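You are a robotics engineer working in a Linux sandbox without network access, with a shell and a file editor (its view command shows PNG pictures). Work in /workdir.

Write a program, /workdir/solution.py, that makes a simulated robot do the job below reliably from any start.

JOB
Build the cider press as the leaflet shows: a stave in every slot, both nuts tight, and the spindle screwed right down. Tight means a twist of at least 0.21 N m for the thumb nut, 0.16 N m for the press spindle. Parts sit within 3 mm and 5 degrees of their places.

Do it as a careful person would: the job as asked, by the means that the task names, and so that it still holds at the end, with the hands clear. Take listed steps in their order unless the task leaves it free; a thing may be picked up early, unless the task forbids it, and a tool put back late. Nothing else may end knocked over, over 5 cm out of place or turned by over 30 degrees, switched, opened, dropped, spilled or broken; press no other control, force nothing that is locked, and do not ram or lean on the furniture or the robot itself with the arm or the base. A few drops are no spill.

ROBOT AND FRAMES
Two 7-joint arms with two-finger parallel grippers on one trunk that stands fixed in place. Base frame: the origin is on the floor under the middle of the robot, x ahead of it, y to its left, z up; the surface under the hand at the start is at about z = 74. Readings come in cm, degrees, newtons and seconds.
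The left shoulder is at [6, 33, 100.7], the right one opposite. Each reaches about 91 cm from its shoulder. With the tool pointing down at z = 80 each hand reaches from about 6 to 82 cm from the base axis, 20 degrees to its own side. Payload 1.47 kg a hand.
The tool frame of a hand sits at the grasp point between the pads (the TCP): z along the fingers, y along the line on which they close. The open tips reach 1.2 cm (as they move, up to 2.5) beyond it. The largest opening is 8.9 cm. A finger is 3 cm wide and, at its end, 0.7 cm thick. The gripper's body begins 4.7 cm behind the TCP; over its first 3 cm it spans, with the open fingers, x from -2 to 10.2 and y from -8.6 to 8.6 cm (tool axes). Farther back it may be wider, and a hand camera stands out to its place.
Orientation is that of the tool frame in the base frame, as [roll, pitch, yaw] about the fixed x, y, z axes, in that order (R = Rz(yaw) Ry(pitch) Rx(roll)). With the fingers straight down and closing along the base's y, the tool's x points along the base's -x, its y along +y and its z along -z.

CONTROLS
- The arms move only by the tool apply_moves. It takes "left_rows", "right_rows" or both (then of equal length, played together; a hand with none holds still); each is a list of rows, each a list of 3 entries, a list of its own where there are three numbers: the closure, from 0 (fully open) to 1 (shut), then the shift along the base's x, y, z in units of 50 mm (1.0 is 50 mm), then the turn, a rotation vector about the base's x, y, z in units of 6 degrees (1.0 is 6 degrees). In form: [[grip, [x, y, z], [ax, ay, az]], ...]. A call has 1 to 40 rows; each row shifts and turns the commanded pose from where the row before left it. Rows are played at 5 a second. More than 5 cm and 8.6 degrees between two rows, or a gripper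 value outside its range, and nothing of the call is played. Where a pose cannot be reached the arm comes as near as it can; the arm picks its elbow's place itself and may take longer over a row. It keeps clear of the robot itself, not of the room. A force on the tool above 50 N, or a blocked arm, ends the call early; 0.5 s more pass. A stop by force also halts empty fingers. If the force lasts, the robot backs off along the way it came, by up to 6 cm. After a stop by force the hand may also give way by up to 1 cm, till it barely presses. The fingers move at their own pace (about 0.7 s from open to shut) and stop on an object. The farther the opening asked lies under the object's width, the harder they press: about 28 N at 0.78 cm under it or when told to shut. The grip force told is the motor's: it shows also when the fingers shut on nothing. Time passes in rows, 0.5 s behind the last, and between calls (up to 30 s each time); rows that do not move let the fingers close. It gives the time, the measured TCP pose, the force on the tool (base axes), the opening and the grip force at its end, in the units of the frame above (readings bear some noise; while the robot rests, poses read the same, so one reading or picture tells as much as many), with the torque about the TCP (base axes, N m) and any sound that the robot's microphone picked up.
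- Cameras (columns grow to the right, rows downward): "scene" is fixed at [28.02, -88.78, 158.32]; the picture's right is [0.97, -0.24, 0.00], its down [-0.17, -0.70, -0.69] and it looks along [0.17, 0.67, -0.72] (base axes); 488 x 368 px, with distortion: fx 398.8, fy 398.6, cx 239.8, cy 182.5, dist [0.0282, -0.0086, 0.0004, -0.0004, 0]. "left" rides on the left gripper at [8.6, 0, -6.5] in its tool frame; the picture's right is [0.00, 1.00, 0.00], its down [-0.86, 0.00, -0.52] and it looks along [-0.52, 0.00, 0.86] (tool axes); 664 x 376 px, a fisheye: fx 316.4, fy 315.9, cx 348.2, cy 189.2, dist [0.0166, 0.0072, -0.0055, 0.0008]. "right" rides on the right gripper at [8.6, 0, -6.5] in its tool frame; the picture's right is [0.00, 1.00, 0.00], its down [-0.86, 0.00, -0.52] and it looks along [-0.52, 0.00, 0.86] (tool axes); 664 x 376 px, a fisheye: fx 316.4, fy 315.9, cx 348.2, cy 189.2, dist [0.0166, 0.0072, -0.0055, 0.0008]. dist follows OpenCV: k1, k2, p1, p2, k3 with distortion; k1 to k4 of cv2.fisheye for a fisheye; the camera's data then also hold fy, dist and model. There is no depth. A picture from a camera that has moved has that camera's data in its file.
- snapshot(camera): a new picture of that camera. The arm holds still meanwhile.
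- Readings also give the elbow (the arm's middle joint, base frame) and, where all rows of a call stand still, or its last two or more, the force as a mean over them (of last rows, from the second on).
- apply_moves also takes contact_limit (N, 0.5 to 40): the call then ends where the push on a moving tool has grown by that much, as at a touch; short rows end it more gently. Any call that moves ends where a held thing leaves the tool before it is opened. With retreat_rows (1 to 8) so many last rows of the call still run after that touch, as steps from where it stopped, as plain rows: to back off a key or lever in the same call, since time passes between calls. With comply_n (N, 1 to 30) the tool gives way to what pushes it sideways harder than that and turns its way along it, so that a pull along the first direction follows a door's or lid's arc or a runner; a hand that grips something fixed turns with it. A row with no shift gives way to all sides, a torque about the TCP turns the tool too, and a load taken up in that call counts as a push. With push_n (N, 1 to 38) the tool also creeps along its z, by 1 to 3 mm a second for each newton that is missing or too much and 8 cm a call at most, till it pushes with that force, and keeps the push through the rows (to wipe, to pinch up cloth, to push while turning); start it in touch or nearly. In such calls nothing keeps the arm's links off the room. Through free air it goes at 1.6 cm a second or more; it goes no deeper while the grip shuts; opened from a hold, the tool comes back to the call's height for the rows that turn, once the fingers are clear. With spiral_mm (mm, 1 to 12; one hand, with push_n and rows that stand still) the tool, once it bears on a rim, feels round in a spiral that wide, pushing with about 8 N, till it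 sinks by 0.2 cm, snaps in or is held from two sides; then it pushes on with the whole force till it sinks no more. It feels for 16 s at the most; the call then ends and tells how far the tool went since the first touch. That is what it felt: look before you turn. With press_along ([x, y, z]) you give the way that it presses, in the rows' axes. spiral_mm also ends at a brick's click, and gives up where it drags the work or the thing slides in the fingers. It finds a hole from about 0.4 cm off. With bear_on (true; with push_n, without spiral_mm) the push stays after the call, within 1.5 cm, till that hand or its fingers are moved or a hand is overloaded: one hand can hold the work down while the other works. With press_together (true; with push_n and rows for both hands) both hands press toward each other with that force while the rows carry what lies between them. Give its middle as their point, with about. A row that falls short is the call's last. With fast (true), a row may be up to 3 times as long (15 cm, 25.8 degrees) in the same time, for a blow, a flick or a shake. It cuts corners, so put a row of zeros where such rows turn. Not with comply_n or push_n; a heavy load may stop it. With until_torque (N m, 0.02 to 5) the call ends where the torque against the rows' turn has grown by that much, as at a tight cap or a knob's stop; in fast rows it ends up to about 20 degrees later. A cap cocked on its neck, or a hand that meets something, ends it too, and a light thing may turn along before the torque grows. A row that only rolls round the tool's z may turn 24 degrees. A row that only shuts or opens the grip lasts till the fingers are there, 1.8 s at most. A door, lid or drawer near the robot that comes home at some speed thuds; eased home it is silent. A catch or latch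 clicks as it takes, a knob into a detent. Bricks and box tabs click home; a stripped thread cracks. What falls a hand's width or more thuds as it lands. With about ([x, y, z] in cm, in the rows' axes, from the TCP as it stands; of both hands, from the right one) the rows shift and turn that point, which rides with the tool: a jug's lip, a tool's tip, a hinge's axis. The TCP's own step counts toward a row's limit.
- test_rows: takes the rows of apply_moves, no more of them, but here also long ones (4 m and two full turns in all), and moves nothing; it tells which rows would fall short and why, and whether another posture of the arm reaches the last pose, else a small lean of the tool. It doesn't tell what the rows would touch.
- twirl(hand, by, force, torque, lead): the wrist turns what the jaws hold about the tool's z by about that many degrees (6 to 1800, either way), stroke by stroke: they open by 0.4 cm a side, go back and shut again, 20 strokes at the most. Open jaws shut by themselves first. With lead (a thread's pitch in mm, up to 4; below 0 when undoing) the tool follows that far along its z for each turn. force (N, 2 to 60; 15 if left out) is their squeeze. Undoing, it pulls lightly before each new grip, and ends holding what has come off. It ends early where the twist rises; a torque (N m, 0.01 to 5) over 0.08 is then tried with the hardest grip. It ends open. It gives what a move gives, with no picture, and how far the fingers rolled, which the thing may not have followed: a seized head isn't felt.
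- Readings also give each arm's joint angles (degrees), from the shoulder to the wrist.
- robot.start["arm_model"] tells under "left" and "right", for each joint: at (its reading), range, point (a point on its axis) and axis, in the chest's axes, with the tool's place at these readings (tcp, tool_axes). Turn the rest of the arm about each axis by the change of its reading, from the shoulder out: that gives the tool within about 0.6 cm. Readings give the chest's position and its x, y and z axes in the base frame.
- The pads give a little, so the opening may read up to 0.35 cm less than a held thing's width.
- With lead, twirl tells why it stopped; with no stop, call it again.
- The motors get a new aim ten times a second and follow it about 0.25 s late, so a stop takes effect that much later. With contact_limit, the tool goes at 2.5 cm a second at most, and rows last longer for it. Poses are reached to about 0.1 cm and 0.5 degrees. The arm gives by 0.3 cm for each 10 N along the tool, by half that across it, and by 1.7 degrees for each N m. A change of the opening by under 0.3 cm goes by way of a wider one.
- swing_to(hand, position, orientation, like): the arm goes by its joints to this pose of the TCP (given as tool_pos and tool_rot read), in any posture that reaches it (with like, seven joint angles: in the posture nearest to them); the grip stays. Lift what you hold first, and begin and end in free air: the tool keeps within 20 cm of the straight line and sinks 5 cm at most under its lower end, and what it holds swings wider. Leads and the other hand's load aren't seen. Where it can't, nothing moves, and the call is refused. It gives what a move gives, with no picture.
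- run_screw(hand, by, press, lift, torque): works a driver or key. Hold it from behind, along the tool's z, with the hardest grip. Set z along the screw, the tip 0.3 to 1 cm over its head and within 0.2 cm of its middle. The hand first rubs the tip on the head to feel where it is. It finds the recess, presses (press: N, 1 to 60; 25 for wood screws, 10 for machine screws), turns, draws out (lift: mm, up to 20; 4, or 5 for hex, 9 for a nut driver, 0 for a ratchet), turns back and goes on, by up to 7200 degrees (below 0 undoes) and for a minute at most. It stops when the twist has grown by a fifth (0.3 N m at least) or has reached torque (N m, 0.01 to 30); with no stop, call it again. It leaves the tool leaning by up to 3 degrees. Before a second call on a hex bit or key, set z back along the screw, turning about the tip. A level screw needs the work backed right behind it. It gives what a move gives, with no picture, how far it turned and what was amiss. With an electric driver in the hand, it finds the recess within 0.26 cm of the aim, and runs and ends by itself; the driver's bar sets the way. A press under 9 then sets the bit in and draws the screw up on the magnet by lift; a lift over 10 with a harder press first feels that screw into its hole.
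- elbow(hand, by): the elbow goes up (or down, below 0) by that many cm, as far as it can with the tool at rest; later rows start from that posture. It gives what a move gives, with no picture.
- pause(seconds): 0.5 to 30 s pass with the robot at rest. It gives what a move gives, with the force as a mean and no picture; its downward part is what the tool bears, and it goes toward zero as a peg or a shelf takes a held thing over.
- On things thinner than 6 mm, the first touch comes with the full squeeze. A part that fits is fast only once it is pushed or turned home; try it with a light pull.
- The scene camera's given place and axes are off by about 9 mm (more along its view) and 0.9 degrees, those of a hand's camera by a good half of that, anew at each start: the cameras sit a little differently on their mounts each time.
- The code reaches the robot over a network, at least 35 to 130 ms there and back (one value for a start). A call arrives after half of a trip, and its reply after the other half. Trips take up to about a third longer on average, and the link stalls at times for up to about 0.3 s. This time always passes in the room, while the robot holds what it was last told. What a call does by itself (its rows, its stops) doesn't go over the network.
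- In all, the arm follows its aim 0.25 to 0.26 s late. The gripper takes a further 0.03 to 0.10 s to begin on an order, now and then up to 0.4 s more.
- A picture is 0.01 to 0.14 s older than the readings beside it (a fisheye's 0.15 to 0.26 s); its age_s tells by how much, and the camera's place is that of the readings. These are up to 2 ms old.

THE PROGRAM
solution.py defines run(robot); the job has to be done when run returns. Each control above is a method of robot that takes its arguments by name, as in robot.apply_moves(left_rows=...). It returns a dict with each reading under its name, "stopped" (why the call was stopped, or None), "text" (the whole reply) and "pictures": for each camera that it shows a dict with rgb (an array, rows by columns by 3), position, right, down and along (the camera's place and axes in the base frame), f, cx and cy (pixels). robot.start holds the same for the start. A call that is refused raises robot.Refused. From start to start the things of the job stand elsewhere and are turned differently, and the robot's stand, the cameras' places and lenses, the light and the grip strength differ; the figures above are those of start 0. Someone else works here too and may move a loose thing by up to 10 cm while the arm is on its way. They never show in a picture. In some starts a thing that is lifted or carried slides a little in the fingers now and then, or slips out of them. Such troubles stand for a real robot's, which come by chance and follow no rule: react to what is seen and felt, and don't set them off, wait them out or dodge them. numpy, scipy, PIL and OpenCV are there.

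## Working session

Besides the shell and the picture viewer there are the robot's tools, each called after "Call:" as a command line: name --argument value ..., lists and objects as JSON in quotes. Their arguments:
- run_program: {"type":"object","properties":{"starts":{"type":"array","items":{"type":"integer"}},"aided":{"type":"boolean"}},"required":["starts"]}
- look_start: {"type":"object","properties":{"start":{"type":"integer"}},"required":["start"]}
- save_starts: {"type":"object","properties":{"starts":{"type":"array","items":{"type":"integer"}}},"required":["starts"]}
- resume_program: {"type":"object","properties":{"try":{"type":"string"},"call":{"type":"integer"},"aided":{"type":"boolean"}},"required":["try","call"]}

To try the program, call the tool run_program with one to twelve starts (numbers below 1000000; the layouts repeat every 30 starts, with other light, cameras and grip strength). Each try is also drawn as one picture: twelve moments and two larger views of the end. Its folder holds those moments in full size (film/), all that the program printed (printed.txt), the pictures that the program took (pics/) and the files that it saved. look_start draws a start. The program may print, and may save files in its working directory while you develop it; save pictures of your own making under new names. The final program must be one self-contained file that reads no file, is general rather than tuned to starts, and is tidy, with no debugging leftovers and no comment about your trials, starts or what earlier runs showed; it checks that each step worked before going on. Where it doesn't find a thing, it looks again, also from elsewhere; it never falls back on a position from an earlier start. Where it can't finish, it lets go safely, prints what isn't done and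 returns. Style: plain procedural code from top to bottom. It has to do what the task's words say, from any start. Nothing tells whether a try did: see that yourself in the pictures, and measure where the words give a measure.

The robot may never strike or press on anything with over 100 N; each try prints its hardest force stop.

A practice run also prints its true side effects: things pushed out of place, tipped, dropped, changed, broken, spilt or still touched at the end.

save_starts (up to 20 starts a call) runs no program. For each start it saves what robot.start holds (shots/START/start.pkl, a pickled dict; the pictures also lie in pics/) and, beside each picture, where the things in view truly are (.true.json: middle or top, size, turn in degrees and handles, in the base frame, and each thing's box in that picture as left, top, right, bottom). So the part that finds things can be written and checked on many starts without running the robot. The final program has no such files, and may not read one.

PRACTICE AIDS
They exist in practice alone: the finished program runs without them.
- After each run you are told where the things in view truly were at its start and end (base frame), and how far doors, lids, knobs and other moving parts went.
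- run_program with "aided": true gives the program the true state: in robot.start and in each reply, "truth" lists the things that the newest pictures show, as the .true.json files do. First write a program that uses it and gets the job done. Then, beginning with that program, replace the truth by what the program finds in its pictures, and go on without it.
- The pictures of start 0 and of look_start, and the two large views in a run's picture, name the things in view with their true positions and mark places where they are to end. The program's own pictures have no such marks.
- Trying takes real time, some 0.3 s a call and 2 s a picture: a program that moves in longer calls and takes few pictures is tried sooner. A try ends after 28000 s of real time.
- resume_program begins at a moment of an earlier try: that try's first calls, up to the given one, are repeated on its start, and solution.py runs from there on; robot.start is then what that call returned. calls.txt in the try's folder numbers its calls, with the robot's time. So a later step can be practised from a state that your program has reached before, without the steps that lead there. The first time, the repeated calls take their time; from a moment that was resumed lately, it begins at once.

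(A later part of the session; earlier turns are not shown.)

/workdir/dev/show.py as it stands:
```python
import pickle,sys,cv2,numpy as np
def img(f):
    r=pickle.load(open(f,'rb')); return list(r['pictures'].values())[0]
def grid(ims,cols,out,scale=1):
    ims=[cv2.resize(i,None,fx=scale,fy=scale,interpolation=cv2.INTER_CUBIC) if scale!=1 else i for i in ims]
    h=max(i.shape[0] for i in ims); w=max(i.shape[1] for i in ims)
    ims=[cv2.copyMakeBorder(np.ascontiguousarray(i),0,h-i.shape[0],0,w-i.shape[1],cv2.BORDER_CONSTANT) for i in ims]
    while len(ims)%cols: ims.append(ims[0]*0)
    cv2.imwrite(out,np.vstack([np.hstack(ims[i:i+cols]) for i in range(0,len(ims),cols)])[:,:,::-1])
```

```bash
cd /workdir; ls; ls src dev; cat src/10_head.py src/20_shapes.py
```

```text
dev
pics
runs
shots
solution.py
src
start0
view
dev:
base0.py
base1.py
base2.py
build.py
cal0.pkl
cal0.py
cal1.py
cal2.pkl
cal2.py
fit0.py
fit1.py
fit2.py
lib.py
meas0.py
mont.py
orth30.py
show.py
survey0.py
vis0.py

src:
05_dev.txt
10_head.py
20_shapes.py
25_motion.py
30_vision.py
40_survey.py
90_run.py
"""Builds the cider press of the leaflet with two arms and their hand cameras.

Lengths are in cm and angles in degrees. A pose is a 4 x 4 matrix in the base frame. A part's own frame
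has its origin in the middle of its underside, with z along its upright axis.
"""
import itertools

import cv2
import numpy as np
from scipy import ndimage
from scipy.spatial.transform import Rotation

HANDS = {'left': 1, 'right': -1}
UP = np.array([0., 0., 1.])
TABLE = 74.
FULL_OPEN = 8.9
TRAVEL_MARGIN = 1.3

state = {}


class Trouble(Exception):
    """A step did not work; the text says what was seen or felt."""


# ---------------------------------------------------------------- poses

def shift(x=0., y=0., z=0.):
    pose = np.eye(4)
    pose[:3, 3] = x, y, z
    return pose


def turn(x=0., y=0., z=0.):
    """The pose of a rotation vector."""
    pose = np.eye(4)
    pose[:3, :3] = Rotation.from_rotvec([x, y, z], degrees=True).as_matrix()
    return pose


def nudge(six):
    return shift(*six[:3]) @ turn(*six[3:6])


def inv(pose):
    return np.linalg.inv(pose)


def apply(pose, points):
    return np.asarray(points) @ pose[:3, :3].T + pose[:3, 3]


def rotvec(pose):
    return Rotation.from_matrix(pose[:3, :3]).as_rotvec(degrees=True)


def heading(vector):
    return np.degrees(np.arctan2(vector[1], vector[0]))


def pointing_down(yaw, pitch=0.):
    """A tool orientation. At yaw 0 the camera is on the robot's side; a negative pitch raises it."""
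    return turn(z=yaw) @ turn(y=-pitch) @ np.diag([-1., 1., -1., 1.])


def lean_and_yaw(tool):
    """Splits a tool orientation into a lean from the vertical (a rotation vector) and a yaw."""
    axis = np.cross(-UP, tool[:3, 2])
    size = np.linalg.norm(axis)
    lean = axis / max(size, 1e-9) * np.degrees(np.arctan2(size, -tool[2, 2]))
    return lean, heading((turn(*-lean) @ tool)[:, 1]) - 90


def shoulder(hand):
    return np.array([6., 33. * HANDS[hand], 100.7])


def wrist_roll(hand, tool):
    """The tool's yaw from the arm's direction, 0 to 360: about the last joint's angle plus 180."""
    return HANDS[hand] * (lean_and_yaw(tool)[1] - heading(tool[:3, 3] - shoulder(hand))) % 360


def spare_reach(hand, tool):
    """How far the pose lies inside the arm's reach; negative if it is too far out or too close."""
    wrist = tool[:3, 3] - 24.7 * tool[:3, 2] - shoulder(hand)
    along = wrist @ tool[:3, 2]
    span = np.hypot(np.sqrt(max(wrist @ wrist - along ** 2, 0.)) - 7.6, along)
    return min(64.2 - span, span - 23.)


# ---------------------------------------------------------------- shapes

def disc(radius, low, high, bore=0., lobes=0., at=(0., 0.), bevel=(0., 0.)):
    """An upright cylinder, bevelled below and above. A solid of no height is only an outline, such as a hole's."""
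    return dict(radius=radius, bore=bore, lobes=lobes, low=low, high=high, pose=shift(*at), bevel=bevel)


def block(half_x, half_y, low, high, at=(0., 0.), yaw=0.):
    return dict(half=np.array([half_x, half_y]), low=low, high=high, pose=turn(z=yaw) @ shift(*at), bevel=(0., 0.))


def rim(solid, radius, spacing):
    """Points round a solid's plan, and the outward normals there."""
    if 'half' in solid:
        points, normals = [], []
        for normal in np.array([[1., 0], [0, 1], [-1, 0], [0, -1]]):
            side = normal[::-1] * solid['half']
            count = max(2, int(2 * np.abs(side).sum() / spacing))
            points += [normal * solid['half'] + side * t for t in np.arange(1 - count, count, 2) / (count + .5)]
            normals += [normal] * count
    else:
        angle = np.linspace(0, 2 * np.pi, max(12, int(2 * np.pi * radius / spacing)), endpoint=False)
        out = np.c_[np.cos(angle), np.sin(angle)]
        points = out * (radius + solid['lobes'] * np.cos(6 * angle))[:, None]
        normals = points + out[:, ::-1] * [-1, 1] * (6 * solid['lobes'] * np.sin(6 * angle))[:, None]
        normals /= np.linalg.norm(normals, axis=1)[:, None]
    return np.pad(points, ((0, 0), (0, 1))), np.pad(normals, ((0, 0), (0, 1)))


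def edges_of(solid, spacing):
    """Rows of point, direction and the normals of the two faces that meet there."""
    rows = []
    flat = solid['low'] == solid['high']
    under, over = solid['bevel']
    for point, normal in zip(*rim(solid, solid.get('radius'), spacing)):
        along = np.cross(UP, normal)
        rows.append([point + UP * solid['high'] - over * (UP + normal), along, UP, UP if flat else normal])
        if not flat:
            rows.append([point + UP * solid['low'] + under * (UP - normal), along, -UP, normal])
    if solid.get('bore'):
        for point, normal in zip(*rim(solid, solid['bore'], spacing)):
            for z, face in (solid['high'], UP), (solid['low'], -UP):
                rows.append([point + UP * z, np.cross(UP, normal), face, face])
    if 'half' in solid:
        for z in np.arange(solid['low'] + spacing, solid['high'] - spacing / 2, 2 * spacing):
            for x, y in (1, 1), (1, -1), (-1, 1), (-1, -1):
                rows.append([[*(solid['half'] * [x, y]), z], UP, [x, 0, 0], [0, y, 0]])
    rows = np.array(rows) @ solid['pose'][:3, :3].T
    rows[:, 0] += solid['pose'][:3, 3]
    return rows


def inside(solid, points):
    local = apply(inv(solid['pose']), points)
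    level = (local[..., 2] > solid['low']) & (local[..., 2] < solid['high'])
    if 'half' in solid:
        return level & (np.abs(local[..., :2]) < solid['half']).all(-1)
    radius = np.hypot(local[..., 0], local[..., 1])
    return level & (radius < solid['radius'] - solid['lobes']) & (radius >= solid['bore'])


def cloud(solid, spacing):
    """Points all through a solid, its edges included."""
    half = solid['half'] if 'half' in solid else [solid['radius'] + solid['lobes']] * 2
    spans = (-half[0], half[0]), (-half[1], half[1]), (solid['low'], solid['high'])
    fewest = (2, 2, 2) if 'half' in solid else (7, 7, 2)
    axes = [np.linspace(a, b, int(np.clip((b - a) / spacing + 2, least, 20))) for (a, b), least in zip(spans, fewest)]
    points = np.stack(np.meshgrid(*axes), -1).reshape(-1, 3)
    if 'radius' in solid:
        radius = np.maximum(np.hypot(points[:, 0], points[:, 1]), 1e-9)
        points[:, :2] *= (np.minimum(radius, half[0]) / radius)[:, None]
    return apply(solid['pose'], points)


def shape(solids, period, tint, spacing=.4, bulk=()):
    """period: the turn after which the thing looks the same (0 if it is round); bulk: solids with no clear edges."""
    edges = np.concatenate([edges_of(solid, spacing) for solid in solids])
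    solids = [solid for solid in (*solids, *bulk) if solid['high'] > solid['low']]
    faces = []
    for solid in solids:
        ring = .6 * rim(solid, (solid.get('radius', 0) + solid.get('bore', 0)) / 1.2, 4 * spacing)[0]
        faces.append(apply(solid['pose'], ring + UP * solid['high']))
    return dict(solids=solids, edges=edges, faces=np.concatenate(faces), period=period, tint=tint, spacing=spacing,
                clouds=[cloud(solid, 1.3) for solid in solids], radius=np.hypot(*edges[:, 0, :2].T).max(),
                height=edges[:, 0, 2].max())


def rack_shape(full):
    """A rack with a stave standing at each of the given places."""
    solids = [block(6.3, 4.8, 0, 2.42)]
    for at in RACK_PLACES:
        solids.append(block(1.18, .48, 2.42, 10.6, at) if at in full else block(1.3, .6, 2.42, 2.42, at))
    return shape(solids, 180 if len(full) in (0, 6) else 360, 'wood', .7)


def leaflet_shape():
    """The sloping sheet; as an obstacle it is a flight of steps."""
    sheet = dict(block(15., 21., -.1, 0), pose=turn(y=-61) @ shift(15.))
    steps = [block(13 - 1.2 * k, 21.3, 0, 4.45 * (k + 1), (13 + 1.2 * k, 0)) for k in range(6)]
    return dict(shape([sheet], 360, 'white', 1.5), clouds=[cloud(step, 30.) for step in steps])


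def fingertip(width):
    """How far the tips reach beyond the TCP at this opening."""
    return np.sqrt(5.5 ** 2 - (width / 2 - .9) ** 2) - 3


def finger_solids(width):
    tip = fingertip(width)
    return [block(1.5, thick / 2, low, high, (0, side * (width + thick) / 2))
            for side in (-1, 1) for thick, low, high in ((.7, tip - 1, tip), (1.3, -2, tip - 1))]


def knuckle_solids(width):
    return [block(.8, .5, -6, -1.9 - .65 * step, (0, side * min(width / 2 + 1.8 + .95 * step, 8.1)))
            for side in (-1, 1) for step in range(4)]


HAND_BODY = [block(2.3, 5.2, -8.5, -4.7), block(3.7, 5.2, -15, -8.5), block(1.3, 1.7, -15, -8.5, (-4.3, 0)),
             block(4.4, 2., -10, -6., (6.8, 0)), disc(5.5, -28, -15)]
CAMERA_MOUNT = shift(8.6, 0, -6.5) @ turn(z=90) @ turn(x=-31.13)
DECK = 4.8
POST = 10.4
STUD_TOP = 18.6
RACK_PLACES = [(x, y) for y in (-2.9, 2.9) for x in (-4., 0., 4.)]
SLOTS = [block(.52, 1.22, DECK, DECK, (6, 0), 30 * k) for k in range(12)]
POSTS = [disc(radius, low, high, at=(0, side * POST))
         for side in (-1, 1) for radius, low, high in ((.8, 3, 15), (.39, 15, STUD_TOP))]
CASTING = [disc(8.5, 0, DECK - .05), block(1.9, 12., 0, 2.5), block(12.5, .8, 0, 3.5)]
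CASTING += [block(10.5, 1., 0, 1.5, yaw=yaw) for yaw in (-37, 37)]
# Limits of log(red / green), log(green / blue) and log(green), each less the table's.
TINTS = {
    'table': ((-.12, -.12, -.9), (.1, .12, .4)),
    'red': ((.4, -.3, -3), (3, .4, .3)),
    'wood': ((.17, -.02, -1.5), (.9, .9, .5)),
    'brown': ((.2, -.1, -2.5), (.9, .6, -.25)),
    'black': ((-.15, -.4, -4), (.35, .15, -.5)),
    'brass': ((.1, .25, -1.6), (.9, 3, .6)),
    'white': ((.05, -.25, -.5), (.35, .05, .7)),
}
SHAPES = {
    'deck': shape(SLOTS, 30, 'red', .5, CASTING[:1]),
    'base': shape(SLOTS + POSTS, 180, 'red', .5, CASTING),
    'leaflet': leaflet_shape(),
    'plate': shape([disc(5.21, 0, 1.43, bevel=(.18, 0)), disc(.78, 1.43, 6.1, bevel=(0, .07))], 0, 'wood'),
    'spacer': shape([disc(2.41, 0, 3.02, bore=.86, bevel=(.08, .04))], 0, 'brown', .3),
    'thrust block': shape([disc(1.86, 0, 2.71, bevel=(.06, .02))], 0, 'black', .3),
    'stave': shape([block(1.18, .48, 0, 9.6)], 180, 'wood', .22),
    'stave top': shape([block(1.18, .48, 6.5, 9.6)], 180, 'wood', .22),
    'hoop': shape([disc(7.2, 0, 2.05, bore=5.6)], 0, 'red', .7),
    'beam': shape([block(12.2, 1.8, 0, 2.22), disc(1.6, 2.22, 2.6, bore=.74)]
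                  + [disc(.455, 2.22, 2.22, at=(side * POST, 0)) for side in (-1, 1)], 180, 'wood', .6),
    'nut': shape([disc(1.48, 0, 1.6, bore=.39, bevel=(.17, .03))], 0, 'brass', .25),
    'spindle': shape([disc(.55, .2, 5.3), disc(2.45, 6.37, 7.7, lobes=.24, bevel=(.06, .05))], 60, 'red', .3),
    'rack': rack_shape(RACK_PLACES),
    'arm base': shape([disc(9., 0, 38)], 0, 'white', 3.),
    'holder': shape([block(3.48, 3.48, 0, 4.62), block(.78, .78, 4.62, 4.62)], 90, 'wood', .6),
}
```

```bash
cd /workdir; cat src/25_motion.py src/30_vision.py
```

```text
# ---------------------------------------------------------------- room to move

def height_map(margin, without=()):
    """The height of whatever stands on the table, grown by margin, in cells of a millimetre."""
    heights = np.full((1500, 2000), TABLE, np.float32)
    clouds = [apply(thing['pose'], points) for thing in state['things']
              if not any(thing is other for other in without) for points in thing['model']['clouds']]
    for points in sorted(clouds, key=lambda points: points[:, 2].max()):
        outline = cv2.convexHull(np.round(points[:, 1::-1] * 10 + [1000, 100]).astype(np.int32))
        top = float(points[:, 2].max())
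        cv2.fillConvexPoly(heights, outline, top)
        cv2.polylines(heights, [outline], True, top, max(1, int(20 * margin)))
    return heights + margin


def lift_needed(heights, pose, points):
    """How far points that ride with the pose must rise to be above the map; below 0 if they are."""
    points = apply(pose, points)
    cells = np.clip(points[:, :2] * 10 + [100.5, 1000.5], 0, [1499, 1999]).astype(int)
    return (heights[cells[:, 0], cells[:, 1]] - points[:, 2]).max()


def hand_points(*widths):
    """Points of the fingers and of the rest of the hand at these openings, in the tool frame."""
    fingers = [cloud(solid, .4) for width in widths for solid in finger_solids(width)]
    knuckles = [cloud(solid, 1.) for width in widths for solid in knuckle_solids(width)]
    return np.concatenate(fingers), np.concatenate(knuckles + [cloud(solid, 1.4) for solid in HAND_BODY])


def load_points(part, grip):
    return apply(grip, np.concatenate(part['model']['clouds']))


def sweep(hand, start, end, roll):
    """Poses from start to end, turning the way that the wrist's range allows; roll is the wrist's at the start."""
    side = HANDS[hand]
    (lean, yaw), end_lean = lean_and_yaw(start), lean_and_yaw(end)[0]
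    yaw += side * 360 * round((roll - side * (yaw - heading(start[:3, 3] - shoulder(hand)))) / 360)
    end_yaw = heading(end[:3, 3] - shoulder(hand)) + side * wrist_roll(hand, end)
    turning = np.hypot(end_yaw - yaw, np.linalg.norm(end_lean - lean))
    count = int(max(np.linalg.norm((end - start)[:3, 3]) / 1.3, turning / 4)) + 2
    return [shift(*(start + (end - start) * t)[:3, 3]) @ turn(*(lean + (end_lean - lean) * t))
            @ pointing_down(yaw + (end_yaw - yaw) * t) for t in np.linspace(0, 1, count)]


def route(hand, start, end, roll, heights, points):
    """The lowest arch from over start to over end that clears the map, or None if it is out of reach."""
    poses = sweep(hand, start, end, roll)
    levels = np.array([pose[2, 3] + max(lift_needed(heights, pose, points), 0) for pose in poses])
    levels[1:-1] = ndimage.maximum_filter1d(levels, 5)[1:-1]
    levels = np.minimum(np.maximum.accumulate(levels), np.maximum.accumulate(levels[::-1])[::-1])
    poses = [shift(z=level - pose[2, 3]) @ pose for level, pose in zip(levels, poses)]
    return poses if min(spare_reach(hand, pose) for pose in poses) > -.5 else None


# ---------------------------------------------------------------- moving

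def call(name, **arguments):
    reply = getattr(state['robot'], name)(**arguments)
    state['now'].update(reply)
    return reply


def tool_pose(hand):
    pose = shift(*state['now'][hand + '_tool_pos'])
    pose[:3, :3] = Rotation.from_euler('xyz', state['now'][hand + '_tool_rot'], degrees=True).as_matrix()
    return pose


def opening(hand):
    return state['now'][hand + '_gripper_width']


def still_rows(hand, count):
    return {hand + '_rows': [[state['closure'][hand], [0, 0, 0], [0, 0, 0]]] * count}


def set_fingers(hand, width):
    state['closure'][hand] = float(np.clip(1 - width / FULL_OPEN, 0, 1))
    call('apply_moves', **still_rows(hand, 3))


def move(hand, poses, step=4., rest=0, **options):
    """Takes the tool through the poses, step cm a row at most; gives the reason if it was stopped."""
    rows, last = [], tool_pose(hand)
    for pose in poses:
        way, angle = (pose - last)[:3, 3], rotvec(pose @ inv(last))
        count = int(max(np.linalg.norm(way) / step, np.linalg.norm(angle) / 8.2)) + 1
        rows += [[state['closure'][hand], list(way / count / 5), list(angle / count / 6)]] * count
        last = pose
    rows += still_rows(hand, rest)[hand + '_rows']
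    for first in range(0, len(rows), 40):
        stopped = call('apply_moves', **{hand + '_rows': rows[first:first + 40]}, **options)['stopped']
        if stopped:
            dev_note('stopped', stopped[:110])  # DEV
            return stopped
    return None


def rise(hand, height, **options):
    return move(hand, [shift(z=height) @ tool_pose(hand)], **options)


def travel(hand, target):
    """Goes over everything to the target, or to the lowest clear pose above it."""
    held = state['held'].get(hand)
    points = np.concatenate([*hand_points(opening(hand)), *([load_points(held, held['grip'])] if held else [])])
    heights = height_map(TRAVEL_MARGIN, without=[held])
    roll = state['now'][hand + '_joint angles'][6] + 180
    poses = route(hand, tool_pose(hand), target, roll, heights, points)
    if poses is None:
        middle = shift(48, 22 * HANDS[hand], 100) @ pointing_down(180, 0)
        first = route(hand, tool_pose(hand), middle, roll, heights, points)
        second = first and route(hand, first[-1], target, wrist_roll(hand, middle), heights, points)
        if not second:
            raise Trouble('no clear way for the %s hand' % hand)
        poses = first + second
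    stopped = poses[0][2, 3] > tool_pose(hand)[2, 3] + .3 and move(hand, poses[:1], step=2.)
    stopped = stopped or move(hand, poses[2:-1:2] + poses[-1:], rest=3)
    if stopped:
        raise Trouble('the %s hand was stopped on its way: %s' % (hand, stopped))
    if np.linalg.norm((tool_pose(hand) - poses[-1])[:3, 3]) > 1.5:
        raise Trouble('the %s hand fell short of its aim' % hand)


def park(hand):
    travel(hand, shift(26, 50 * HANDS[hand], 112) @ pointing_down(130 * HANDS[hand]))
    state['out'].discard(hand)


def use(hand):
    """Clears the table of the other hand."""
    for other in state['out'] - {hand}:
        park(other)
    state['out'].add(hand)


# ---------------------------------------------------------------- seeing

def look(hand):
    """A picture from a hand at rest, with what is needed to measure in it."""
    picture = call('snapshot', camera=hand)['pictures'][hand]
    view = dict(picture, hand=hand, tool=tool_pose(hand), width=opening(hand))
    dev_keep(view)  # DEV
    return dict(view, tone=16 * np.sqrt(picture['rgb'].astype(np.float32) + 4))


def camera_pose(view):
    return view['tool'] @ state['mount'][view['hand']]


def project(view, points, camera=None):
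    """Where points of the base frame appear in a fisheye picture."""
    camera = camera_pose(view) if camera is None else camera
    local = (points - camera[:3, 3]) @ camera[:3, :3]
    off_axis = np.maximum(np.hypot(local[..., 0], local[..., 1]), 1e-9)
    angle = np.minimum(np.arctan2(off_axis, local[..., 2]), 1.4)
    scale = angle * np.polyval([*view['dist'][::-1], 1], angle ** 2) / off_axis
    return local[..., :2] * scale[..., None] * [view['f'], view['fy']] + [view['cx'], view['cy']]


def sample(image, pixels):
    pixels = pixels.astype(np.float32)
    return cv2.remap(image, pixels[..., 0], pixels[..., 1], cv2.INTER_LINEAR)


def clear_pixels(view):
    """1 where the picture shows the room, 0 at its border and behind the fingers."""
    if 'clear' not in view:
        rows, columns = np.indices(view['rgb'].shape[:2])
        clear = np.pad(np.ones_like(rows[3:-3, 3:-3], np.uint8), 3)
        clear[np.hypot(columns - view['cx'], rows - view['cy']) > 1.02 * view['f']] = 0
        for solid in finger_solids(view['width']) + knuckle_solids(view['width']):
            corners = project(view, apply(view['tool'], cloud(solid, 2.)))
            cv2.fillConvexPoly(clear, cv2.convexHull(np.round(corners).astype(np.int32)), 0)
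        view['clear'] = cv2.erode(clear, np.ones((5, 5), np.uint8)).astype(np.float32)
    return view['clear']


def visible_edges(model, eye):
    """Points and directions of the edges and outlines that are seen from eye, all in the thing's frame."""
    points, directions, first, second = model['edges'].transpose(1, 0, 2)
    sight = eye - points
    sight /= np.linalg.norm(sight, axis=1)[:, None]
    facing = np.maximum((sight * first).sum(1), (sight * second).sum(1)) > .12
    points, directions = list(points[facing]), list(directions[facing])
    for solid in model['solids']:
        if 'radius' in solid and not solid['lobes']:
            away = (eye - solid['pose'][:3, 3])[:2]
            if np.hypot(*away) > 1.3 * solid['radius']:
                for side in -1, 1:
                    angle = np.arctan2(away[1], away[0]) + side * np.arccos(solid['radius'] / np.hypot(*away))
                    foot = solid['pose'][:3, 3] + solid['radius'] * np.array([np.cos(angle), np.sin(angle), 0])
                    heights = np.arange(solid['low'] + .4, solid['high'] - .3, 1.5 * model['spacing'])
                    points += [foot + UP * z for z in heights]
                    directions += [UP] * len(heights)
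    points, directions = np.reshape(points, (-1, 3)), np.reshape(directions, (-1, 3))
    sight = eye - points
    sight /= np.linalg.norm(sight, axis=1)[:, None]
    rays = points[:, None] + sight[:, None] * np.arange(.3, 12, .4)[:, None]
    hidden = np.zeros(len(points), bool)
    for solid in model['solids']:
        hidden |= inside(solid, rays).any(1)
    return points[~hidden], directions[~hidden]


def match_edges(view, model, pose, reach):
    """Looks for the picture's edge within reach pixels of each edge point of the model."""
    points, directions = visible_edges(model, (inv(pose) @ camera_pose(view))[:3, 3])
    pixels = project(view, apply(pose, points))
    along = project(view, apply(pose, points + .01 * directions)) - pixels
    along /= np.maximum(np.linalg.norm(along, axis=1), 1e-9)[:, None]
    shown = sample(clear_pixels(view), np.r_[pixels, [[0, 0]]][None])[0, :-1] > .99
    points, pixels, along = points[shown], pixels[shown], along[shown]
    normals = along[:, ::-1] * [1, -1]
    if not len(points):
        return points, pixels, normals, np.zeros(0), np.zeros(0, bool)
    steps = np.arange(-reach - 2, reach + 2.01, .25)
    lines = pixels[:, None] + normals[:, None] * steps[:, None]
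    profiles = sum(sample(view['tone'], lines + along[:, None] * side) for side in (-1, 0, 1)) / 3
    slope = 4 * np.linalg.norm(ndimage.gaussian_filter1d(profiles, 2.8, axis=1, order=1, mode='nearest'), axis=2)
    peaks = slope * (slope >= ndimage.maximum_filter1d(slope, 3, axis=1))
    best = (peaks * np.exp(-.5 * (steps / reach) ** 2))[:, 8:-8].argmax(1) + 8
    row = np.arange(len(points))
    before, top, after = slope[row, best - 1], slope[row, best], slope[row, best + 1]
    offsets = steps[best] + .25 * np.clip((before - after) / (2 * (before - 2 * top + after) - 1e-9), -1, 1)
    return points, pixels + normals * offsets[:, None], normals, offsets, peaks[row, best] > 5


def pixel_rates(view, points, normals, axes):
    """How fast points move along their normals in the picture as they shift along and turn about axes."""
    moved = project(view, points + .01 * axes[:3, :3].T[:, None]) - project(view, points)
    rates = 100 * (moved * normals).sum(2).T
    return np.c_[rates, np.radians(np.cross(apply(inv(axes), points), rates))]


def adjust(things, views, freedoms, reaches=(6, 4, 2.5, 1.5, 1.5), axes=None, mounts=False, guesses=None):
    """Moves the things, and with mounts the cameras on their hands, till their edges meet the pictures'.

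    A freedom says how far a thing may be off: three shifts and three turns, in its own frame or in axes.
    guesses gives, view by view, where the first thing seems to be.
    """
    scale = np.concatenate([*freedoms, np.tile([.5, .5, .5, .5, .5, .5], 2) * mounts])
    slots = {hand: 6 * (len(things) + k) for k, hand in enumerate(HANDS)}
    total = np.zeros(len(scale))
    for reach in reaches:
        rows, gaps = [], []
        for k, thing in enumerate(things):
            for number, view in enumerate(views):
                start = guesses[number] if guesses and reach == reaches[0] else thing['pose']
                points, pixels, normals, _, seen = match_edges(view, thing['model'], start, reach)
                points, pixels, normals = apply(thing['pose'], points[seen]), pixels[seen], normals[seen]
                row = np.zeros((len(points), len(scale)))
                row[:, 6 * k:6 * k + 6] = pixel_rates(view, points, normals, thing['pose'] if axes is None else axes)
                if mounts:
                    row[:, slots[view['hand']]:][:, :6] = -pixel_rates(view, points, normals, camera_pose(view))
                rows.append(row * scale)
                gaps.append(((pixels - project(view, points)) * normals).sum(1))
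        rows, gaps, step = np.concatenate(rows), np.concatenate(gaps), np.zeros(len(scale))
        for width in np.geomspace(2 * reach, max(.4, reach / 5), 8):
            weighted = rows.T / (1 + ((gaps - rows @ step) / width) ** 2)
            step = np.linalg.solve(weighted @ rows + np.eye(len(scale)), weighted @ gaps - total)
        total += step
        for k, thing in enumerate(things):
            frame = thing['pose'] if axes is None else axes
            thing['pose'] = frame @ nudge((step * scale)[6 * k:]) @ inv(frame) @ thing['pose']
        for hand, slot in slots.items():
            state['mount'][hand] = state['mount'][hand] @ nudge((step * scale)[slot:])


def fit(model, pose, views, freedom, **options):
    """Refines one pose; gives it and how well the pictures bear it out."""
    thing = dict(model=model, pose=pose)
    adjust([thing], views, [freedom], **options)
    return thing['pose'], support(model, thing['pose'], views)


def support(model, pose, views):
    """The share of a model's visible edge points that lie on an edge in the pictures."""
    hits = []
    for view in views:
        near = max(.9, .06 * view['f'] / np.linalg.norm((camera_pose(view) - pose)[:3, 3]))
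        _, _, _, offsets, seen = match_edges(view, model, pose, 2 * near)
        hits += list(seen & (np.abs(offsets) < near))
    return sum(hits) / max(len(hits), .2 * len(model['edges']))


def plane(xs, ys, z):
    return np.stack([*np.meshgrid(xs, ys, indexing='ij'), np.full((len(xs), len(ys)), z)], -1).astype(np.float32)


def table_tone(views):
    """The colour of the table top in these pictures: that of the greener half of it."""
    points = plane(np.arange(44., 76.), np.arange(-45., 45.), TABLE)
    tones = np.concatenate([sample(view['tone'], project(view, points))[sample(clear_pixels(view),
                            project(view, points)) > .99] for view in views])
    green = tones[:, 1] / tones[:, 0]
    return np.median(tones[green > np.median(green)], 0)


def has_tint(tones, hand, tint):
    """Which pixels have the named colour, judged against the table's in the same camera."""
    red, green, blue = np.moveaxis(2 * np.log(np.maximum(tones, 1) / state['table tone'][hand]), -1, 0)
    looks = np.stack([red - green, green - blue, green], -1)
    return ((looks > TINTS[tint][0]) & (looks < TINTS[tint][1])).all(-1)


def from_above(views, xs, ys, z, tint):
    """The level z as the pictures show it: its edges, with their angles doubled, and where it has the tint."""
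    points = plane(xs, ys, z)
    edges = colour = count = 0
    for view in views:
        pixels = project(view, points)
        cell = (xs[1] - xs[0]) * view['f'] / max(camera_pose(view)[2, 3] - z, 5.)
        plan = sample(cv2.GaussianBlur(view['tone'], (0, 0), max(.4 * cell, .5)), pixels)
        clear = cv2.erode(sample(clear_pixels(view), pixels), np.ones((3, 3))) > .99
        doubled = ((cv2.Sobel(plan, -1, 0, 1) + 1j * cv2.Sobel(plan, -1, 1, 0)) ** 2).sum(2) / 64
        edges = edges + clear * doubled / (np.abs(doubled) + 10 ** 2)
        colour = colour + clear * has_tint(plan, view['hand'], tint)
        count = count + clear
    count = np.maximum(count, min(len(views), 2))
    return (edges / count).astype(np.complex64), (colour / count).astype(np.float32)


def candidates(model, views, centre, half, rest, count=5):
    """The likeliest poses of a thing that lies as rest says, within half of centre, each with a score."""
    points, directions = visible_edges(model, (inv(rest) @ [0, 0, 500, 1])[:3])
    points, directions = apply(rest, points), directions @ rest[:3, :3].T
    level = np.flatnonzero(np.abs(directions[:, 2]) < .3)
    level = level[np.linspace(0, len(level) - 1, min(len(level), 110)).astype(int)]
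    normals = np.exp(-2j * np.radians(heading(directions[level].T) + 90))
    points = np.r_[points[level], apply(rest, model['faces'])]
    radius = np.hypot(points[:, 0], points[:, 1]).max()
    step = np.clip(radius / 28, .2, .6)
    margin = int(radius / step) + 2
    xs, ys = [c + step * np.arange(-int(h / step) - margin, int(h / step) + margin + 1) for c, h in zip(centre, half)]
    heights = np.round(points[:, 2] / (2 * step)) * 2 * step
    fields = {z: from_above(views, xs, ys, points[heights == z, 2].mean(), model['tint']) for z in set(heights)}
    period = max(model['period'], 1) if rest[2, 2] > .95 else 360
    yaws = np.arange(-period / 2, period / 2, np.degrees(1.6 * step / radius))
    scores = []
    for yaw in yaws:
        cells = np.round(apply(turn(z=yaw), points)[:, :2] / step).astype(int) + margin
        windows = [np.s_[i:i + len(xs) - 2 * margin, j:j + len(ys) - 2 * margin] for i, j in cells]
        turned = (normals * np.exp(-2j * np.radians(yaw))).astype(np.complex64)
        edges = sum((fields[z][0][window] * normal).real for z, window, normal in zip(heights, windows, turned))
        colour = sum(fields[z][1][window] for z, window in list(zip(heights, windows))[len(level):])
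        scores.append(edges / len(level) * (.1 + colour / len(model['faces'])))
    best, turned = np.max(scores, 0), np.argmax(scores, 0)
    peaks = np.argwhere(best == ndimage.maximum_filter(best, int(2.5 / step)))
    peaks = sorted(peaks.tolist(), key=lambda cell: -best[tuple(cell)])[:count]
    return [(best[i, j], shift(xs[i + margin], ys[j + margin]) @ turn(z=yaws[turned[i, j]]) @ rest) for i, j in peaks]
```

```bash
cd /workdir; cat src/40_survey.py src/90_run.py src/05_dev.txt dev/build.py dev/lib.py
```

```text
# ---------------------------------------------------------------- finding things

ON_TABLE = shift(z=TABLE)
INVENTORY = ['leaflet', 'rack', 'rack', 'beam', 'hoop', 'plate', 'spindle', 'spacer', 'thrust block', 'nut', 'nut']


def add_thing(kind, pose, **more):
    thing = dict(kind=kind, model=SHAPES[kind], pose=pose, **more)
    state['things'].append(thing)
    return thing


def flat_freedom(model, shifted=1., turned=3.):
    return [shifted, shifted, 0, 0, 0, turned if model['period'] else 0]


def find(model, views, centre=(58, -5), half=(42, 68), rest=ON_TABLE, own=()):
    """The pose of a thing in the pictures, at a place that no other known thing takes; None if there is none."""
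    taken = [thing for thing in state['things'] if not any(thing is other for other in own)]
    best, found = .5, None
    for score, pose in candidates(model, views, centre, half, rest):
        middle = apply(pose, [0, 0, min(model['height'] / 2, 1.5)])
        if score < .2 or any(inside(solid, apply(inv(thing['pose']), middle))
                             for thing in taken for solid in thing['model']['solids']):
            continue
        pose, borne = fit(model, pose, views, flat_freedom(model), axes=shift(*pose[:3, 3]), reaches=(5, 3, 2, 1.5))
        dev_note('  candidate', round(score, 2), round(borne, 2), pose[:3, 3])  # DEV
        if borne > best:
            best, found = borne, pose
    return found


def overview(turn_number=0):
    """Pictures of the whole table from both hands; each further turn takes them from other places."""
    views = []
    for hand in sorted(HANDS, key=lambda hand: hand not in state['out']):
        use(hand)
        set_fingers(hand, 0)
        for x, y in (44, 40), (67, 38), (65, 10), (44, 10):
            x, y = x - 5 * (turn_number % 2), y + 7 * min(turn_number, 1) * (-1) ** turn_number
            travel(hand, shift(x, y * HANDS[hand], 112) @ pointing_down(180 - 10 * HANDS[hand], -28))
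            views.append(look(hand))
    return views


def find_base(views):
    """Finds the base by its slots, and sets the cameras' mounts roughly right on it."""
    deck = dict(model=SHAPES['deck'], pose=candidates(SHAPES['deck'], views, (58, 0), (32, 35), ON_TABLE)[0][1])
    guesses = [find(deck['model'], [view], deck['pose'][:2, 3], (2.5, 2.5)) for view in views]
    showing = [view for view, guess in zip(views, guesses) if guess is not None]
    if {view['hand'] for view in showing} != set(HANDS):
        return None
    guesses = [guess @ turn(z=30 * round(rotvec(inv(guess) @ deck['pose'])[2] / 30))
               for guess in guesses if guess is not None]
    adjust([deck], showing, [flat_freedom(deck['model'])], (2.5, 4, 3, 2, 1.5), mounts=True, guesses=guesses)
    poses = [deck['pose'] @ turn(z=yaw) for yaw in range(-90, 90, 30)]
    return add_thing('base', max(poses, key=lambda pose: support(SHAPES['base'], pose, views)))


def close_views(hand):
    """Pictures of the deck from near by and from all round, for the calibration of this hand's camera."""
    use(hand)
    deck = apply(state['base']['pose'], [0, 0, DECK])
    heights, points = height_map(2.), np.concatenate(hand_points(0))
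    views = []
    for roll in 310, 245, 180, 115, 50:
        yaw = heading(deck - shoulder(hand)) + HANDS[hand] * roll
        for distance, pitch in itertools.product((19, 23, 27, 31), (0, -15, 15, -30)):
            tool = pointing_down(yaw, pitch)
            tool = shift(*(deck - apply(tool @ CAMERA_MOUNT, [0, -.15 * distance, distance]))) @ tool
            if spare_reach(hand, tool) > 1 and lift_needed(heights, tool, points) < 0:
                travel(hand, tool)
                views.append(look(hand))
                break
    return views


def survey():
    """Finds everything on the table and calibrates both hand cameras on it."""
    missing = list(INVENTORY)
    for turn_number in range(3):
        views = overview(turn_number)
        state['table tone'] = {hand: table_tone([view for view in views if view['hand'] == hand]) for hand in HANDS}
        state['base'] = state['base'] or find_base(views)
        if state['base']:
            for kind in list(missing):
                dev_note('find', kind)  # DEV
                pose = find(SHAPES[kind], views, *(((80, 0), (25, 25)) if kind == 'leaflet' else ()))
                if pose is not None:
                    add_thing(kind, pose)
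                    missing.remove(kind)
            if not missing:
                break
    else:
        raise Trouble('not found: ' + (', '.join(missing) if state['base'] else 'the base'))
    holder = find(SHAPES['holder'], views)
    if holder is not None:
        add_thing('holder', holder)
    for hand in sorted(HANDS, key=lambda hand: hand not in state['out']):
        views += close_views(hand)
    marks = [thing for thing in state['things'] if thing['kind'] not in ('arm base', 'leaflet')]
    adjust(marks, views, [flat_freedom(thing['model']) for thing in marks], (6, 4, 3, 2, 1.5, 1.5), mounts=True)
    dev_note('mounts', [np.r_[(inv(CAMERA_MOUNT) @ m)[:3, 3], rotvec(inv(CAMERA_MOUNT) @ m)] for m in state['mount'].values()])  # DEV
    dev_note('things', [(t['kind'], np.r_[t['pose'][:2, 3], rotvec(t['pose'])[2]], round(support(t['model'], t['pose'], views), 2)) for t in state['things'][2:]])  # DEV
    if support(SHAPES['base'], state['base']['pose'], views) < .6:
        raise Trouble('the pictures of the base do not agree')
    for rack in [thing for thing in marks if thing['kind'] == 'rack']:
        rack['model'] = rack_shape([])
        for at in RACK_PLACES:
            add_thing('stave', rack['pose'] @ shift(*at, 1.), rack=rack, at=at)


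def run(robot):
    state.clear()
    state.update(robot=robot, now=dict(robot.start), things=[], base=None, held={}, out=set(HANDS),
                 closure=dict.fromkeys(HANDS, 0.), mount=dict.fromkeys(HANDS, CAMERA_MOUNT))
    for hand in HANDS:
        add_thing('arm base', shift(*shoulder(hand)[:2], TABLE))
    survey()
    pickle.dump(dict(things=[(t['kind'], t['pose']) for t in state['things']], mount=state['mount']), open('world.pkl', 'wb'))  # DEV

import pickle, os
np.set_printoptions(precision=2, suppress=True, linewidth=250, legacy='1.25')
_views = []
def dev_note(*words):
    print('[%d %.0fs]' % (state.get('calls', 0), state['now'].get('time_s', 0)), *words)
def dev_keep(view):
    _views.append(1)
    pickle.dump(dict(view, mount=dict(state['mount'])), open('v%03d.pkl' % len(_views), 'wb'))
    dev_note('picture', len(_views))
import glob,sys,re
final=len(sys.argv)>1 and sys.argv[1]=='final'
parts=[open(f).read() for f in sorted(glob.glob('/workdir/src/*.py'))]
if not final: parts.insert(1,open('/workdir/src/05_dev.txt').read())
s=''.join(parts)
if final: s=''.join(l for l in s.splitlines(True) if '# DEV' not in l)
else: s=s.replace("    state['now'].update(reply)\n","    state['now'].update(reply)\n    state['calls'] = state.get('calls', 0) + 1\n")
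open('/workdir/solution.py','w').write(s); compile(s,'s','exec'); print(len(s.splitlines()),'lines')
import sys,glob,pickle,time
import numpy as np
from scipy.optimize import least_squares
np.set_printoptions(precision=2,suppress=True,linewidth=200)
for f in sorted(glob.glob('/workdir/src/*.py')): exec(compile(open(f).read(),f,'exec'))
def dev_note(*a): print(*a)
def dev_keep(v): pass
np.set_printoptions(legacy='1.25')
sys.path.insert(0,'/workdir/dev')
from show import grid
NOM=shift(8.6,0,-6.5)@turn(z=90)@turn(x=-31.13)
def prep(v):
    v['tone']=(16*np.sqrt(v['rgb'].astype(np.float32)+4)).astype(np.float32); return v
def old(f):
    r=pickle.load(open('/workdir/runs/'+f+'.pkl','rb')); h,p=list(r['pictures'].items())[0]
    t=shift(*r[h+'_tool_pos']); t[:3,:3]=Rotation.from_euler('xyz',r[h+'_tool_rot'],degrees=True).as_matrix()
    return prep(dict(p,hand=h,tool=t,width=r[h+'_gripper_width']))
def mount0():
    mr,br,ml,bl=pickle.load(open('/workdir/dev/cal2.pkl','rb')); mr=[-.38,-.19,-.49,-.01,-.22,.3]; state['mount']={'left':NOM@nudge(ml),'right':NOM@nudge(mr)}
def draw(v,model,pose,size=150,sc=3):
    P,px,n,off,seen=match_edges(v,model,pose,2); uv=project(v,apply(pose,P))
    c=project(v,apply(pose,[0,0,model['height']/2])) if not len(uv) else uv.mean(0); h=size//2
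    m=np.clip(c,[h,h],[664-h,376-h]).astype(int)-h
    im=v['rgb'].copy(); im[clear_pixels(v)<.5]=im[clear_pixels(v)<.5]*.6+[0,0,70]
    im=cv2.resize(im[m[1]:m[1]+size,m[0]:m[0]+size],None,fx=sc,fy=sc,interpolation=cv2.INTER_CUBIC)
    for p,o,s in zip((uv-m+.5)*sc-.5,off,seen): cv2.circle(im,tuple(np.round(p).astype(int)),1,(0,0,255) if s and abs(o)<1 else (255,0,255),-1)
    return im
def six(T): return np.r_[T[:3,3],rotvec(T)]
def load(run,n):
    v=prep(pickle.load(open(glob.glob('/workdir/runs/%s*/v%03d.pkl'%(run,n))[0],'rb'))); state['mount']=dict(v['mount']); return v
```

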